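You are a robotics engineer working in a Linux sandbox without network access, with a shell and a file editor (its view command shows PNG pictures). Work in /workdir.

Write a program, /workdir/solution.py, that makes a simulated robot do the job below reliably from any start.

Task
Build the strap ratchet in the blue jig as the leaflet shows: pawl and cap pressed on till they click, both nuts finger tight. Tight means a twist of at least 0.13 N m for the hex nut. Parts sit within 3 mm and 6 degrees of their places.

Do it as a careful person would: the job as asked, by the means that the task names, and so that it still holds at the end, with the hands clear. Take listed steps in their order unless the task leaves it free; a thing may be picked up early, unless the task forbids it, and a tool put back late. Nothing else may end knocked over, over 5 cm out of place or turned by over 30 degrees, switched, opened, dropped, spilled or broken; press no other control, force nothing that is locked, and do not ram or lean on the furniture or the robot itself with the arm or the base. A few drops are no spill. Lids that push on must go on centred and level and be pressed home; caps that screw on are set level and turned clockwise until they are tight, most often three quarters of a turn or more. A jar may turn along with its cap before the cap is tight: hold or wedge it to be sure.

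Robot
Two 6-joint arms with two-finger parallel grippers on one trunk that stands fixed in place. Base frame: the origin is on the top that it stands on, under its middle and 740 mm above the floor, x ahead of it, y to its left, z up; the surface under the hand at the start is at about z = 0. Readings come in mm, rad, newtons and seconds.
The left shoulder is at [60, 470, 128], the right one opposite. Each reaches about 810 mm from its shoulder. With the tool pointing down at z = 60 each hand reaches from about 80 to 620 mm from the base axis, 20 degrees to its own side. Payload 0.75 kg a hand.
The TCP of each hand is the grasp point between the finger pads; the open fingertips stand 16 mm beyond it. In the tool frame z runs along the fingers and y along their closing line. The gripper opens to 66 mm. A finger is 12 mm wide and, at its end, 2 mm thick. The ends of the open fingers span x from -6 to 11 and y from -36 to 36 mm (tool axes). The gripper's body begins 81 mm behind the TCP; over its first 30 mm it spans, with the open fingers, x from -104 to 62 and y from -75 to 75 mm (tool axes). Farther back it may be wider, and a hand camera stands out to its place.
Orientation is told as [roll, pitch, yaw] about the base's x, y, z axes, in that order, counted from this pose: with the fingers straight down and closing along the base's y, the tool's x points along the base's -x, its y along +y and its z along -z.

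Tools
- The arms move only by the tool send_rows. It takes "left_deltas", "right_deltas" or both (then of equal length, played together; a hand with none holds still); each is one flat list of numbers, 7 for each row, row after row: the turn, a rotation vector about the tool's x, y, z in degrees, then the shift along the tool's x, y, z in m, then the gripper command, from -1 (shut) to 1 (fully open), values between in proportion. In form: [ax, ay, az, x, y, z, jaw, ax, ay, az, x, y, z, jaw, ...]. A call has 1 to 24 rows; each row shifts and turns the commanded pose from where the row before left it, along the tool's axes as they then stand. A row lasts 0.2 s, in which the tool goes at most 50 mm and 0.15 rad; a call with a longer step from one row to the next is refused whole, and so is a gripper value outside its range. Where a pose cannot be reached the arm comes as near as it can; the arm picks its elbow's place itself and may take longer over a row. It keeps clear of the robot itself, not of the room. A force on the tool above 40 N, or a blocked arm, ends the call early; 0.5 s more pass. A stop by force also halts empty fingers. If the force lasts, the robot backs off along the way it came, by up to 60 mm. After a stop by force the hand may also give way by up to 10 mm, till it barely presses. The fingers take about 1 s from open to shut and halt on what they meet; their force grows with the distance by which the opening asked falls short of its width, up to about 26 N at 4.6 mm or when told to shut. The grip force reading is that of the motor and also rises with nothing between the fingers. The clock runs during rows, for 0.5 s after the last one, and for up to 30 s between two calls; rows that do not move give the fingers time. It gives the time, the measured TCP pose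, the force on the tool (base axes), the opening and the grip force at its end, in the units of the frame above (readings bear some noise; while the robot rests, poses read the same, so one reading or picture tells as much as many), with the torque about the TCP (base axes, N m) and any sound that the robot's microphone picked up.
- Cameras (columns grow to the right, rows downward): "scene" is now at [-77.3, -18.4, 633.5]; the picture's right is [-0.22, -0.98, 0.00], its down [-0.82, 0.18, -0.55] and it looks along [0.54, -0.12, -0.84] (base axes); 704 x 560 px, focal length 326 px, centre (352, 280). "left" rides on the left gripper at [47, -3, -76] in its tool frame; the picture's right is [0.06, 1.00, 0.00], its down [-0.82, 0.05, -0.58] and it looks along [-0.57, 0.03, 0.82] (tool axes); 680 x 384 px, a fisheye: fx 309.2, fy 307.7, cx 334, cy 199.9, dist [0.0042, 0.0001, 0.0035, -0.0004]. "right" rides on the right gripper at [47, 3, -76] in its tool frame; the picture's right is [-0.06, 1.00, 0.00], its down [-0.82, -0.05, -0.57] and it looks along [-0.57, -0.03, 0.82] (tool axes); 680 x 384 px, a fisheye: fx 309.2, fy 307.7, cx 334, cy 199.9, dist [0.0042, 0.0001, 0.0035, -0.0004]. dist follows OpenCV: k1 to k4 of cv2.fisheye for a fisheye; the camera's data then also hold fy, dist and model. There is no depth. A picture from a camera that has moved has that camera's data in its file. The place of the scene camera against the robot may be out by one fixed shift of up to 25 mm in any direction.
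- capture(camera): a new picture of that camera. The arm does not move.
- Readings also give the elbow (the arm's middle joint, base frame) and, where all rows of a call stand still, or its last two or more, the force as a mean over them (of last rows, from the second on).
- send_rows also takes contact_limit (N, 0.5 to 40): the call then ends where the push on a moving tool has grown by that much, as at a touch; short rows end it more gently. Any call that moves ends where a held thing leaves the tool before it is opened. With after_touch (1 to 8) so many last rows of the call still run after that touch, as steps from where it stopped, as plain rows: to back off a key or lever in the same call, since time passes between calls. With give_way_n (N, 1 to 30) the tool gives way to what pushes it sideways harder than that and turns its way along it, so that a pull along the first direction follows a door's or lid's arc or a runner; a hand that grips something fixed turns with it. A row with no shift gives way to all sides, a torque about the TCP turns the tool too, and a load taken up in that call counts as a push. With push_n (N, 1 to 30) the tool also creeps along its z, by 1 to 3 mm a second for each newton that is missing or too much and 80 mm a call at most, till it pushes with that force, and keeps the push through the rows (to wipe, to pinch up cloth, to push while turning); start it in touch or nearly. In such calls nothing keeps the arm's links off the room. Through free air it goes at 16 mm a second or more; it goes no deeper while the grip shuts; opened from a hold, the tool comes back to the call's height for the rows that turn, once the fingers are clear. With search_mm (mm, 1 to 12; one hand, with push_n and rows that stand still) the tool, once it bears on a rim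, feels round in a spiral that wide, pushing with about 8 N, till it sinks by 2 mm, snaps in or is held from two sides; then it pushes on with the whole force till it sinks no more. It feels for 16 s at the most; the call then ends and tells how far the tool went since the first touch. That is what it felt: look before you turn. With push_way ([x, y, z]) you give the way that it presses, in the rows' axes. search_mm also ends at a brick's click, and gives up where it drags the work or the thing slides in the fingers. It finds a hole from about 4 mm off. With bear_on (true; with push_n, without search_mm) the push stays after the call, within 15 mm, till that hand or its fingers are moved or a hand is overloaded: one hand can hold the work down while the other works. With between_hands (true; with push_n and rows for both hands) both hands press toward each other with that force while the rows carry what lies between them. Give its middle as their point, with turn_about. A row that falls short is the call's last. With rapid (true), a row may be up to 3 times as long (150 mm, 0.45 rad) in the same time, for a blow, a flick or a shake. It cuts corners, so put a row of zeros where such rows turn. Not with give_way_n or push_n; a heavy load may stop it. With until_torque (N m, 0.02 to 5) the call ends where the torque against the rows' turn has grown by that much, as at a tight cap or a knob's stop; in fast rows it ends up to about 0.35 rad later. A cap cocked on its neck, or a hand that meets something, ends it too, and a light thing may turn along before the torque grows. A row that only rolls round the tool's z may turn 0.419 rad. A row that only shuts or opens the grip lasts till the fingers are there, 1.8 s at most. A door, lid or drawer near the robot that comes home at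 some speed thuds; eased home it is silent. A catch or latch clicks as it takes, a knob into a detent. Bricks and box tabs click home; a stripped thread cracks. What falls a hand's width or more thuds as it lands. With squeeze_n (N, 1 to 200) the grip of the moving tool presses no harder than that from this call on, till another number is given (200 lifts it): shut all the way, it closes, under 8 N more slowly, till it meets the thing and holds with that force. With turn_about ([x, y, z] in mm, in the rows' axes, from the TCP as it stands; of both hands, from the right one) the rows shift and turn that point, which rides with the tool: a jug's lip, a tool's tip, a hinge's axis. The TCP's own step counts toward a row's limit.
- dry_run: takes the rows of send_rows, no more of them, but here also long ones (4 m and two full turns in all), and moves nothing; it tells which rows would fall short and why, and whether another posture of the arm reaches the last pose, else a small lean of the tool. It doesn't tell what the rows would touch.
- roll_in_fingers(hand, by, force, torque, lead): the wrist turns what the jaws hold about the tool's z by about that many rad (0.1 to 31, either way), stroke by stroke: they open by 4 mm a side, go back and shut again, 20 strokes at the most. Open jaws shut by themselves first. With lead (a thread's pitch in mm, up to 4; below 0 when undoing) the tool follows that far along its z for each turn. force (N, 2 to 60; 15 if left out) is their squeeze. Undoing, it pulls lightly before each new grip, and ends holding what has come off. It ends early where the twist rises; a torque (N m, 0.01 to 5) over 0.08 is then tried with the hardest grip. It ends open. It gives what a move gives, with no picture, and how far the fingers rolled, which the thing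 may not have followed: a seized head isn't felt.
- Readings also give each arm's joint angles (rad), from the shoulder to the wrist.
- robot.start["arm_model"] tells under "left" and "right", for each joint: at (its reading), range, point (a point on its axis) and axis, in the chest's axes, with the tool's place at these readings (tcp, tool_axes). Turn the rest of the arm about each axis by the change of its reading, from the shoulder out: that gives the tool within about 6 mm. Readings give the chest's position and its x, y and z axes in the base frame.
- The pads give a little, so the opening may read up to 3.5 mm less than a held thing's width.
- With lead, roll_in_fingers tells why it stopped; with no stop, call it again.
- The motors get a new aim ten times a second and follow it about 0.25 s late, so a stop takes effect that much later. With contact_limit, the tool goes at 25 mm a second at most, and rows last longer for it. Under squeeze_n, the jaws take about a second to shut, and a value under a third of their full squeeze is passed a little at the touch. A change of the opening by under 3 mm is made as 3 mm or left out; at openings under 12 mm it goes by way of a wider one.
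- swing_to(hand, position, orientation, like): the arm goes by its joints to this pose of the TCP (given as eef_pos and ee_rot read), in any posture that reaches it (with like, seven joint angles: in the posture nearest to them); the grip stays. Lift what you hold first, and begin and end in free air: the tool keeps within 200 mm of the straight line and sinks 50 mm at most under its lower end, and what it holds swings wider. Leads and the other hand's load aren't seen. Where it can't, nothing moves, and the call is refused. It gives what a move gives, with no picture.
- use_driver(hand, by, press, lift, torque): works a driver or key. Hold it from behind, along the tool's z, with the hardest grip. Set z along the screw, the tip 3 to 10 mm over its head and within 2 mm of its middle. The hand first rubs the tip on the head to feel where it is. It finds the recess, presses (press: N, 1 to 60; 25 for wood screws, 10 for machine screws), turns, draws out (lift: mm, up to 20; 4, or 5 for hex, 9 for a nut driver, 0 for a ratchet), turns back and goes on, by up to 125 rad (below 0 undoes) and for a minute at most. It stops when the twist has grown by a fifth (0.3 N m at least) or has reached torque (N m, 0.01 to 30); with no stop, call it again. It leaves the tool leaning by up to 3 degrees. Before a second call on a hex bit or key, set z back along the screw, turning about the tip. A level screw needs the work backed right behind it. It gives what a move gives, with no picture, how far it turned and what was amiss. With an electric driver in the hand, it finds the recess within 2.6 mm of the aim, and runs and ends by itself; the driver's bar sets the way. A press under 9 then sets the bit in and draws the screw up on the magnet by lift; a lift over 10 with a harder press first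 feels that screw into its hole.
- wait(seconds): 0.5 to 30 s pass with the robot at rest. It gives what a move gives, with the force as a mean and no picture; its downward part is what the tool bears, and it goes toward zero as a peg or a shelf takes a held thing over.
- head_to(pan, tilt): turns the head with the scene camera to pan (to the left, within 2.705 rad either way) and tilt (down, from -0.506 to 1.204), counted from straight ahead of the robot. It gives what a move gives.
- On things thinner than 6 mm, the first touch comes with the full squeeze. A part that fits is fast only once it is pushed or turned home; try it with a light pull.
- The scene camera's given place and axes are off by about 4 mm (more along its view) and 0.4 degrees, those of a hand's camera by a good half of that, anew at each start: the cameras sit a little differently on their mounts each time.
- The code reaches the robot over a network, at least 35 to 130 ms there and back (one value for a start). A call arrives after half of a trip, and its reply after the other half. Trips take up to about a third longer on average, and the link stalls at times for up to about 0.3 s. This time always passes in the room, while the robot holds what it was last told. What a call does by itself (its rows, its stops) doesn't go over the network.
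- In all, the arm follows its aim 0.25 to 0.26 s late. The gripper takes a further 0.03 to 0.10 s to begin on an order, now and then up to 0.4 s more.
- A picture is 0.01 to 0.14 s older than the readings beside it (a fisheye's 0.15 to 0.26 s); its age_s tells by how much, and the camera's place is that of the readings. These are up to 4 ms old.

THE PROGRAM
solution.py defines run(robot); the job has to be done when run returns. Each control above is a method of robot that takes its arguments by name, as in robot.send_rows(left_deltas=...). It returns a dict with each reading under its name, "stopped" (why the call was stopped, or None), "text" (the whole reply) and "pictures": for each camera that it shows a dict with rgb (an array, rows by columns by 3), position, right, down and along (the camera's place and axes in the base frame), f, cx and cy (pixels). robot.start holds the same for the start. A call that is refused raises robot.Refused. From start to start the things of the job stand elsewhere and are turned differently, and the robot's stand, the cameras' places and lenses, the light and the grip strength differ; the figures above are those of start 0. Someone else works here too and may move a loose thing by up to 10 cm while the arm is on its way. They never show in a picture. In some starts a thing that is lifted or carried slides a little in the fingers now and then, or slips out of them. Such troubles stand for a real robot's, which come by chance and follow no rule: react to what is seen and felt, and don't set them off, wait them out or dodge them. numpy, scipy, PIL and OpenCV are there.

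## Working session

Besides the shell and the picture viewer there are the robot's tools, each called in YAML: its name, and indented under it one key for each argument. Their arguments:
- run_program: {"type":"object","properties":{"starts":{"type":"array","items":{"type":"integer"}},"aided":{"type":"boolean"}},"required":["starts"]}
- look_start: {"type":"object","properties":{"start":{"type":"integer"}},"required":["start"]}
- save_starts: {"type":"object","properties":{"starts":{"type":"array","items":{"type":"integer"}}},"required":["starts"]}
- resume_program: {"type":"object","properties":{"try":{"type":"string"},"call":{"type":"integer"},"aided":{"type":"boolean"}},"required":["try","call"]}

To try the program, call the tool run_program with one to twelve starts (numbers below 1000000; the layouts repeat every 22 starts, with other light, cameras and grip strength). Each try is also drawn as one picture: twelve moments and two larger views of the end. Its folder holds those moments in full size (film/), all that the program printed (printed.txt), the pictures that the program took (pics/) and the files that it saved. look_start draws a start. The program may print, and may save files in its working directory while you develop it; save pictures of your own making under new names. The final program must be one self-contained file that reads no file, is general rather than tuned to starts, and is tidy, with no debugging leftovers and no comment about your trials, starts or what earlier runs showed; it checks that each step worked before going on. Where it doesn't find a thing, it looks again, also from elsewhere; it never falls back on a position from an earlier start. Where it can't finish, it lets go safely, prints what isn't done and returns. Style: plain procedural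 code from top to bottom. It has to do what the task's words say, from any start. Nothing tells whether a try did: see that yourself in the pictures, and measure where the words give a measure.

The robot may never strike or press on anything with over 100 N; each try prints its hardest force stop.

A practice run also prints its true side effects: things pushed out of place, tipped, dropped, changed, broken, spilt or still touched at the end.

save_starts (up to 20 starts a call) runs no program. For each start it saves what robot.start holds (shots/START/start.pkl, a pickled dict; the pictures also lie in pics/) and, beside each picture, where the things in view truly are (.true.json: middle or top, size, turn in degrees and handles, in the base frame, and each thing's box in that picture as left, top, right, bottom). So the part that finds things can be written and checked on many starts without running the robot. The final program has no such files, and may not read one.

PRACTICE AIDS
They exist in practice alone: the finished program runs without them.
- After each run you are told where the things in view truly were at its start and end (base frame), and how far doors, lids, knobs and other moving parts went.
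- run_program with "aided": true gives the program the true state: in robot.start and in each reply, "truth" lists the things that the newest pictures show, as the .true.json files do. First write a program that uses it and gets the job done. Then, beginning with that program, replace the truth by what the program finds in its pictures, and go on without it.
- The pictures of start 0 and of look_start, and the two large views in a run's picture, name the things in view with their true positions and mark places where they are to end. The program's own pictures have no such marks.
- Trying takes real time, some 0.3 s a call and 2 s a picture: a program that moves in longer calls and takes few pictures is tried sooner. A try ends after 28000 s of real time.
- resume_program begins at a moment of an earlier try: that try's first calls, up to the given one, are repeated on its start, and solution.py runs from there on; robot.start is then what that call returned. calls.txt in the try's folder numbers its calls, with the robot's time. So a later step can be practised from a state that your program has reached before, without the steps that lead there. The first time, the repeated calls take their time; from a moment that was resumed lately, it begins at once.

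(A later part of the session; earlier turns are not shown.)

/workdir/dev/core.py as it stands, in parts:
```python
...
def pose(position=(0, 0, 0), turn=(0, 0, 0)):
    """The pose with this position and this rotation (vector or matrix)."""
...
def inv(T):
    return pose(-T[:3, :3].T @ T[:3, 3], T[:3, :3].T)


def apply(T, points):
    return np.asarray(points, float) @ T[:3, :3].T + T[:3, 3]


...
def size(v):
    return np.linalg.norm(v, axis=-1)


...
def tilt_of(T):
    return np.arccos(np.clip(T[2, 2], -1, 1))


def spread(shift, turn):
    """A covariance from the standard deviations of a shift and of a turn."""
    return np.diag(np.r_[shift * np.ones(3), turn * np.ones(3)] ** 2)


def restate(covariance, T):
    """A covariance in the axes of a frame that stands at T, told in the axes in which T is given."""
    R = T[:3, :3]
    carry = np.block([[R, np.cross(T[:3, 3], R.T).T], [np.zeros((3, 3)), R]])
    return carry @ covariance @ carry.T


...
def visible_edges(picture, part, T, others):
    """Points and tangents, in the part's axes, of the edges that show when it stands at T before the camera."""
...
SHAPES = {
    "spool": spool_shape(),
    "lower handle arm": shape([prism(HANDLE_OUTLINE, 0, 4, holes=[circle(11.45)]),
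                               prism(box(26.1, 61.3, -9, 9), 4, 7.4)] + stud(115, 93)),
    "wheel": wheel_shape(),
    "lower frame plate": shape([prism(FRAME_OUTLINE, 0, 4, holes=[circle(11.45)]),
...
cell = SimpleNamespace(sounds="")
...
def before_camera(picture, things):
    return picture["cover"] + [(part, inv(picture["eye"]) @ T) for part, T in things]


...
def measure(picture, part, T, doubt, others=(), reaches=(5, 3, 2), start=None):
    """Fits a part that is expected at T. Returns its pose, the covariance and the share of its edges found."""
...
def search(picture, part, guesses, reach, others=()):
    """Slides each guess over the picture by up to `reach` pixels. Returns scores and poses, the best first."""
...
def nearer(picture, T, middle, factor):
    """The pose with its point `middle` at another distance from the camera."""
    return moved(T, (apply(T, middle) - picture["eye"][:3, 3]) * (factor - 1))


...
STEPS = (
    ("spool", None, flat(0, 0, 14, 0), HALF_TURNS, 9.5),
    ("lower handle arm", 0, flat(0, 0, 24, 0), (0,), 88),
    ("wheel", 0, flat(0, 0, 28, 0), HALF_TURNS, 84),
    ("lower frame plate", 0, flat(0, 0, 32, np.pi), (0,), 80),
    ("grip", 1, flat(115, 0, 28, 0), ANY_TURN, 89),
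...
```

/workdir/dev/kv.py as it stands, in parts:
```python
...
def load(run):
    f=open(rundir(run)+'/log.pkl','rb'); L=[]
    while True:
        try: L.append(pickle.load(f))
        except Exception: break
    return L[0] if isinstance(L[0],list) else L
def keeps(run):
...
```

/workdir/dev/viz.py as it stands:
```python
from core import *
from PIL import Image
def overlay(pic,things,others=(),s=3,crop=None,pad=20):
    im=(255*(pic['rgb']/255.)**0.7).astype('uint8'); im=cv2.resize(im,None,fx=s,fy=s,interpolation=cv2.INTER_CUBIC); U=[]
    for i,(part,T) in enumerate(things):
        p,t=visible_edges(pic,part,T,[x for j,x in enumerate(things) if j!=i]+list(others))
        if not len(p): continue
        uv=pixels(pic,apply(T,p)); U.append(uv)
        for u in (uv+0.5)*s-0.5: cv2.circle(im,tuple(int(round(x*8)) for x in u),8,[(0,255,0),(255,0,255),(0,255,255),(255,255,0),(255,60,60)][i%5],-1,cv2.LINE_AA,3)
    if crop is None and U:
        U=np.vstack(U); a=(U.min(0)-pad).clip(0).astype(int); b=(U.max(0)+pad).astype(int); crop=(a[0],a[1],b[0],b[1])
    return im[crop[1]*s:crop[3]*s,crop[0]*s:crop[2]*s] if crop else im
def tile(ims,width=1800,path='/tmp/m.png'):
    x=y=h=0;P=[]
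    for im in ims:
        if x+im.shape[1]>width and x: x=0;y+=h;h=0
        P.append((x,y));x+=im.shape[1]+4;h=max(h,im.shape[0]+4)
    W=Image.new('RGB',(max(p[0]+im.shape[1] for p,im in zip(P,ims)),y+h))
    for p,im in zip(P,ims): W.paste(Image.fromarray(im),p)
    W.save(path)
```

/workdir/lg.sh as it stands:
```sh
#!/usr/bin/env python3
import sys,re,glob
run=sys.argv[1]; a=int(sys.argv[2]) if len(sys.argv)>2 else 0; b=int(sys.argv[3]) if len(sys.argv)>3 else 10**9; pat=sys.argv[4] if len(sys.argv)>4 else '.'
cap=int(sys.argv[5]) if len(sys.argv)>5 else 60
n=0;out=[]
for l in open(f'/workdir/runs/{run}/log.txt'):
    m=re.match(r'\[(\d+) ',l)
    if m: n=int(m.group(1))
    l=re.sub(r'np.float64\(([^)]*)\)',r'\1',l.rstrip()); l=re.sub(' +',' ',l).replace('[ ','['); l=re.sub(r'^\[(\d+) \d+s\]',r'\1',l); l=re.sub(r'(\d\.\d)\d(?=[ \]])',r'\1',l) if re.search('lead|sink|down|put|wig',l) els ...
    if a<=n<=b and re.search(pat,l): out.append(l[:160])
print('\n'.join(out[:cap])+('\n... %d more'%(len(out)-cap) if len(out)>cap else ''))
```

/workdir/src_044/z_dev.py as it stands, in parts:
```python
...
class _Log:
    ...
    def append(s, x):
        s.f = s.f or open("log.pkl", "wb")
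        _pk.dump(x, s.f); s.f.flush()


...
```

```bash
cd /workdir && ./lg.sh 044_start32 460 475 . 24; cat > dev/stat4.py <<'E'
"""puts by elbow angle: first height above entry, pull z, attempts"""
import sys,re,glob
rows=[]
ENT={"spool":9.5,"lower handle arm":88,"lower frame plate":80,"grip":89,"sleeve":72,"upper frame plate":22,"upper handle arm":19,"cap":8.5,"pawl":10}
for g in sys.argv[1:]:
  for d in sorted(glob.glob(f'/workdir/runs/{g}*')):
    L=open(d+'/log.txt').read().split('=====')
    for blk in L[1:]:
        m=re.match(r' (.*) stops 0 (\w+) from .* tilt (\d+) lean (-?\d+) turn (-?\d+) to .*\] \[(.*)\]',blk)
        if not m or 'put 0' not in blk: continue
        q=[float(x) for x in m.group(6).split()]
        b=blk[blk.index('checkpoint held'):]
        f=re.search(r'(again|lead \d+) \[(.*?)\] pull \[(.*?)\]',b)
        rows.append((q[2],d[-7:],m.group(1),m.group(4),len(re.findall(r'put \d',b)),b.count('wiggle'),b.count('again'),float(f.group(3).split()[2]) if f else 0))
rows.sort()
import numpy as np
for lo,hi in ((0,0.6),(0.6,0.7),(0.7,0.8),(0.8,0.9),(0.9,1.0),(1,1.2),(1.2,1.5),(1.5,3)):
    r=[x for x in rows if lo<=x[0]<hi]
    if r: print(lo,hi,len(r),'retry %.2f wig %.2f again %.2f pullz %.1f max %.1f'%(np.mean([x[4]>1 for x in r]),np.mean([x[5]>0 for x in r]),np.mean([x[6]>0 for x in r]),np.mean([x[7] for x in r]),max(x[7] for x in r)))
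for x in rows:
    if x[0]<0.85 or x[7]>6.5: print(*x)
E
python3 dev/stat4.py 041 044
```

```text
461 seen upper handle arm found 0.99 tilt 0 [-1.56 0.43 0.45 -0. 0. 0.01]
462 down [2.0 -2.3 7.4] lag 1.8
463 down [-0.6 0.9 1.4] lag 0.7
464 down [-0.6 1.8 -0.4] lag 0.2
465 down [1.1 -0.5 0.2 ] lag 0.3
466 closed 35.0 short 0.2
468 held found 0.98 [-0.13 0.17 0.47 0.07 -0.03 0.75] w 35.0 rounds 0
468 checkpoint held8
470 held found 1.00 [-0.06 0.01 0.1 -0.01 -0.05 -0.04] w 35.0 rounds 0
472 held found 0.97 [0.04 -0.01 -0.04 -0.03 -0.01 0.02] w 35.0 rounds 0
472 jig found 0.59 [2.93 1.62 4.59 0. 0. 0.17]
472 mate found 0.75 [0.13 -0.05 0.06 0. -0.01 -0.06]
473 again [0.23 2.61 23.81 0.03 0.42 0.37] pull [-1.9 -1.9 10.6]
474 lead 22 [0.9 1.0 12.8 -0.9 1.0 -0.1] pull [-2.7 -1.3 6.1]
475 lead 22 [-0.4 0.4 12.8 -1.2 1.4 -0.2] pull [-2.8 -1.6 6.2]
0 0.6 3 retry 0.33 wig 0.00 again 0.33 pullz 6.7 max 10.6
0.6 0.7 1 retry 0.00 wig 0.00 again 0.00 pullz 2.6 max 2.6
0.7 0.8 9 retry 0.11 wig 0.11 again 0.00 pullz 6.7 max 9.3
0.8 0.9 16 retry 0.06 wig 0.12 again 0.06 pullz 7.5 max 13.1
0.9 1.0 13 retry 0.08 wig 0.00 again 0.00 pullz 6.7 max 10.4
1 1.2 83 retry 0.10 wig 0.08 again 0.13 pullz 4.8 max 11.7
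1.2 1.5 52 retry 0.04 wig 0.04 again 0.02 pullz 3.2 max 9.0
1.5 3 41 retry 0.41 wig 0.32 again 0.37 pullz 2.7 max 8.7
0.55 start32 upper handle arm 20 4 0 3 10.6
0.59 start30 nut -0 1 0 0 2.3
0.59 start36 nut -0 1 0 0 7.1
0.67 start25 nut -0 1 0 0 2.6
0.7 start36 cap 30 1 0 0 7.2
0.71 start36 wheel 30 1 0 0 7.8
0.75 start24 pawl 30 1 0 0 3.7
0.75 start31 upper handle arm 20 1 0 0 7.3
0.76 start25 wheel 30 1 0 0 5.5
0.76 start25 wheel 30 1 0 0 7.0
0.77 start33 pawl 20 1 0 0 4.1
0.79 start26 pawl 20 2 1 0 8.8
0.79 start35 upper handle arm 10 1 0 0 9.3
0.8 start31 sleeve 30 1 0 0 6.2
0.81 _start2 lower handle arm 30 1 0 0 11.6
0.81 start35 lower handle arm 30 1 0 0 13.1
0.82 start24 lower handle arm 30 1 0 0 10.7
0.83 start33 sleeve 30 1 0 0 7.8
0.83 start38 upper handle arm 30 1 0 0 5.5
0.84 _start2 cap 20 1 0 0 5.4
0.84 start26 sleeve 30 1 0 0 7.5
0.85 start30 lower frame plate 30 1 0 0 7.8
0.85 start33 sleeve 30 1 0 0 7.6
0.86 start37 upper handle arm 30 1 0 0 7.6
0.87 start29 spool 30 6 4 6 12.0
0.9 start26 upper handle arm 30 1 0 0 10.4
0.95 start31 spool 10 1 0 0 7.3
0.96 _start2 spool 20 1 0 0 8.5
0.96 start30 upper frame plate 30 1 0 0 8.4
0.97 start24 spool 20 1 0 0 9.2
0.97 start35 wheel 20 1 0 0 8.1
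0.98 start38 upper frame plate 10 1 0 0 6.8
1.0 start25 lower handle arm 20 2 0 0 8.9
1.0 start29 lower handle arm 20 1 0 0 7.6
1.0 start35 spool -0 1 0 0 8.0
1.0 start36 lower handle arm 20 1 0 0 8.8
1.03 _start2 upper handle arm 20 1 0 0 6.7
1.03 start31 lower frame plate 10 1 0 0 9.4
1.03 start33 pawl 30 2 4 2 7.3
1.07 start22 upper frame plate 20 1 0 0 8.2
1.08 start33 cap 20 1 0 0 7.6
1.08 start35 lower frame plate -0 1 0 0 7.3
1.09 _start2 lower frame plate -0 1 0 0 6.6
1.11 start31 upper frame plate 10 1 0 0 6.9
1.12 start32 lower frame plate 20 1 0 0 8.0
1.12 start33 wheel 20 1 0 0 8.1
1.13 start26 lower frame plate 20 1 0 0 10.6
1.17 start22 lower frame plate 30 1 0 0 11.7
1.17 start28 spool 20 1 0 1 6.8
1.18 start28 lower frame plate 20 2 0 2 8.1
1.18 start33 nut -0 1 0 0 7.2
1.2 start28 wheel 20 1 1 0 9.0
1.24 start33 spool 20 1 0 0 8.8
1.27 start29 spool -0 1 1 0 6.6
1.31 start28 lower handle arm -0 1 0 0 6.6
1.33 start33 lower handle arm -0 1 0 0 7.3
1.55 start22 wheel -0 4 9 4 8.3
1.55 start22 wheel -0 4 10 4 8.7
1.55 start22 wheel -0 6 12 5 7.6
```

```bash
cd /workdir && cat > dev/t_jig.py <<'E'
"""replay see_jig's near and wide fits where the near fit is poor"""
from kv import *
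import glob,os
for d in sorted(glob.glob('/workdir/runs/044_*')):
    run=os.path.basename(d)
    if not os.path.exists(d+'/ck_survey.pkl'): continue
    ck=pickle.load(open(d+'/ck_survey.pkl','rb')); cell.__dict__.update(ck['cell'].__dict__)
    K=keeps(run)
    for i,p in enumerate(K):
        if p['tag']!='jig': continue
        h=K[i-1] if K[i-1]['n']==p['n'] and K[i-1]['tag'].startswith('hand') else None
        nx=K[i+1] if i+1<len(K) and K[i+1]['n']==p['n'] and K[i+1]['tag'].startswith('built') else None
        src=h or nx
        if src is None: continue
        others=[(SHAPES[src['name']],src['T'])]; key=apply(inv(cell.jig),src['T'][:3,3])
        near, wide = (restate(spread(*doubt), pose(key)) for doubt in ((1.5, 0.005), (4, 0.012)))
        T,c,found=measure(p,p['shape'],cell.jig,near,others,(6,4,2))
        if found<0.6:
            n=len(visible_edges(p,p['shape'],inv(p['eye'])@T,before_camera(p,others))[0])
            guesses = [nearer(p, cell.jig, key, f) for f in (0.94, 0.97, 1, 1.03, 1.06)]
            fits=[measure(p,p['shape'],cell.jig,wide,others,(6,4,2),g) for _,g in search(p,p['shape'],guesses,16,others)[:3]]
            U,c2,more=max(fits,key=lambda f:f[2],default=(T,c,0))
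            print(run[4:],p['n'],src['tag'][:22],'pts',n,'near %.2f'%found,(apply(T,key)-apply(cell.jig,key)).round(1),'wide %.2f'%more,(apply(U,key)-apply(cell.jig,key)).round(1),flush=True)
E
python3 dev/t_jig.py
```

```text
start2 375 hand wheel pts 837 near 0.58 [-0.1  0.2  0.4] wide 0.59 [-0.1  0.2  0.4]
start2 409 hand upper handle arm pts 139 near 0.54 [ 0.3 -1.  -0.5] wide 0.58 [ 0.2 -1.6 -1.4]
start26 413 hand upper handle arm pts 123 near 0.58 [ 0.6 -1.2  0. ] wide 0.49 [ 0.6 -0.6  1. ]
start28 289 hand lower frame plate pts 527 near 0.47 [0.2 0.  0.1] wide 0.44 [ 0.4 -3.4  0.4]
start28 293 hand lower frame plate pts 508 near 0.46 [0.3 0.5 0.7] wide 0.50 [0.6 0.7 0.7]
start28 305 hand lower frame plate pts 395 near 0.45 [0.  0.7 0.4] wide 0.48 [ 0.7 -7.2  0.6]
start32 472 hand upper handle arm pts 0 near 0.00 [ 0. -0.  0.] wide 0.58 [ 1.6 -2.9  4.6]
start32 480 hand upper handle arm pts 0 near 0.00 [0. 0. 0.] wide 0.68 [ 1.8 -1.7  5.4]
start32 486 hand upper handle arm pts 7 near 0.00 [ 0. -0.  0.] wide 0.69 [ 1.3 -0.7  5.4]
start33 304 hand grip pts 706 near 0.59 [ 0.8 -0.4  1. ] wide 0.61 [ 0.8 -0.4  1. ]
start33 338 built sleeve pts 354 near 0.60 [-0.9 -1.1  1.6] wide 0.65 [-0.4 -0.5  0.9]
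start33 372 hand upper frame plate pts 256 near 0.38 [0.8 0.  0.2] wide 0.39 [ 0.2 -3.8  2.2]
start33 471 hand upper frame plate pts 112 near 0.30 [-0.9  0.8  0.9] wide 0.43 [-0.6  4.   4.1]
start33 513 hand upper frame plate pts 456 near 0.56 [ 0.6 -0.2 -0. ] wide 0.55 [ 0.8 -2.4  0. ]
start33 523 hand upper frame plate pts 341 near 0.54 [0.5 0.  2. ] wide 0.57 [ 0.7 -6.   0.6]
start33 535 hand upper frame plate pts 283 near 0.45 [ 1.7 -0.9 -0.2] wide 0.52 [ 1.5 -5.   1.4]
start33 598 hand upper frame plate pts 433 near 0.54 [-0.9 -0.1 -1.2] wide 0.66 [-1.4 -5.3  1.4]
start33 643 hand wheel pts 892 near 0.58 [0.5 0.1 1.2] wide 0.61 [ 0.6 -0.3  1.3]
start33 676 hand upper handle arm pts 114 near 0.43 [ 1.1  0.3 -0.1] wide 0.40 [1.1 0.4 0.2]
```

```bash
cd /workdir && cat > dev/t_arr.py <<'E'
"""height above the entry at which each part arrives"""
from kv import *
import glob,os,collections
R=collections.defaultdict(list)
for d in sorted(glob.glob('/workdir/runs/%s*'%sys.argv[1])):
    run=os.path.basename(d)
    if not os.path.exists(d+'/ck_survey.pkl'): continue
    K=keeps(run)
    for k,(name,mate,place,turns,entry) in enumerate(STEPS):
        f=d+'/ck_held%d.pkl'%k
        if not os.path.exists(f): continue
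        n=pickle.load(open(f,'rb'))['n']
        i=next((i for i,p in enumerate(K) if p['tag']=='jig' and p['n']>n),None)
        if i is None or not K[i-1]['tag'].startswith('hand'): continue
        T=K[i]['T']@place; H=K[i-1]['T']
        R[k,name].append((H[2,3]-T[2,3]-entry,size((H-T)[:2,3]),57.3*tilt_of(H)))
for k,v in R.items():
    v=np.array(v); print(k,'z',np.sort(v[:,0]).round(0).astype(int),'lat max %.1f'%v[:,1].max(),'tilt max %.1f'%v[:,2].max())
E
python3 dev/t_arr.py 044
```

```text
(0, 'spool') z [ 5  6  6  6  7  7  8  9  9  9 11] lat max 5.4 tilt max 5.6
(1, 'lower handle arm') z [2 2 5 5 6 6 6 8 8 8 9] lat max 1.6 tilt max 0.8
(2, 'wheel') z [ 7  7  7  8  8  9 10 10 10 11 12] lat max 4.3 tilt max 0.6
(3, 'lower frame plate') z [3 5 5 6 7 7 7 7 8 9 9] lat max 4.8 tilt max 0.7
(4, 'grip') z [ 6  7  8  9  9 10 11 11 13 13] lat max 4.2 tilt max 0.4
(5, 'sleeve') z [ 7  8  8  9  9 10 11 11 12 14] lat max 4.6 tilt max 0.5
(6, 'upper frame plate') z [ 6  6  8  8  9  9  9 10 10 13] lat max 4.2 tilt max 0.6
(7, 'wheel') z [ 5  8  8  9  9 10 10 10 12 12] lat max 4.3 tilt max 0.7
(8, 'upper handle arm') z [ 0  5  5  7  7  7  8 10 10 13] lat max 4.9 tilt max 1.2
(9, 'cap') z [ 6  7  7 10 10 10 11 11 13 14] lat max 9.0 tilt max 23.9
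(10, 'pawl') z [ 5  6  7  8 10 10 10 10 10 11] lat max 3.7 tilt max 0.6
(11, 'nut') z [ 5  9  9  9 10 10 10 10 12 12] lat max 4.8 tilt max 1.1
(12, 'nut') z [ 7  7  9  9  9  9  9 10 10 10] lat max 4.4 tilt max 1.0
```

```bash
cd /workdir && wc -l src/* && cat mk.sh
```

```text
  335 src/a_geom.py
  128 src/b_parts.py
  283 src/c_arm.py
  206 src/d_look.py
  299 src/e_find.py
  171 src/f_plan.py
  205 src/g_hand.py
  351 src/h_steps.py
   23 src/i_run.py
   73 src/z_dev.py
 2074 total
#!/bin/bash
# usage: mk.sh trialfile  -> dev build
cd /workdir/src; cat [a-y]_*.py > /workdir/dev/core.py; cat [a-y]_*.py z_dev.py "$1" > /workdir/solution.py; python3 -c "import ast;ast.parse(open('/workdir/solution.py').read())"
```

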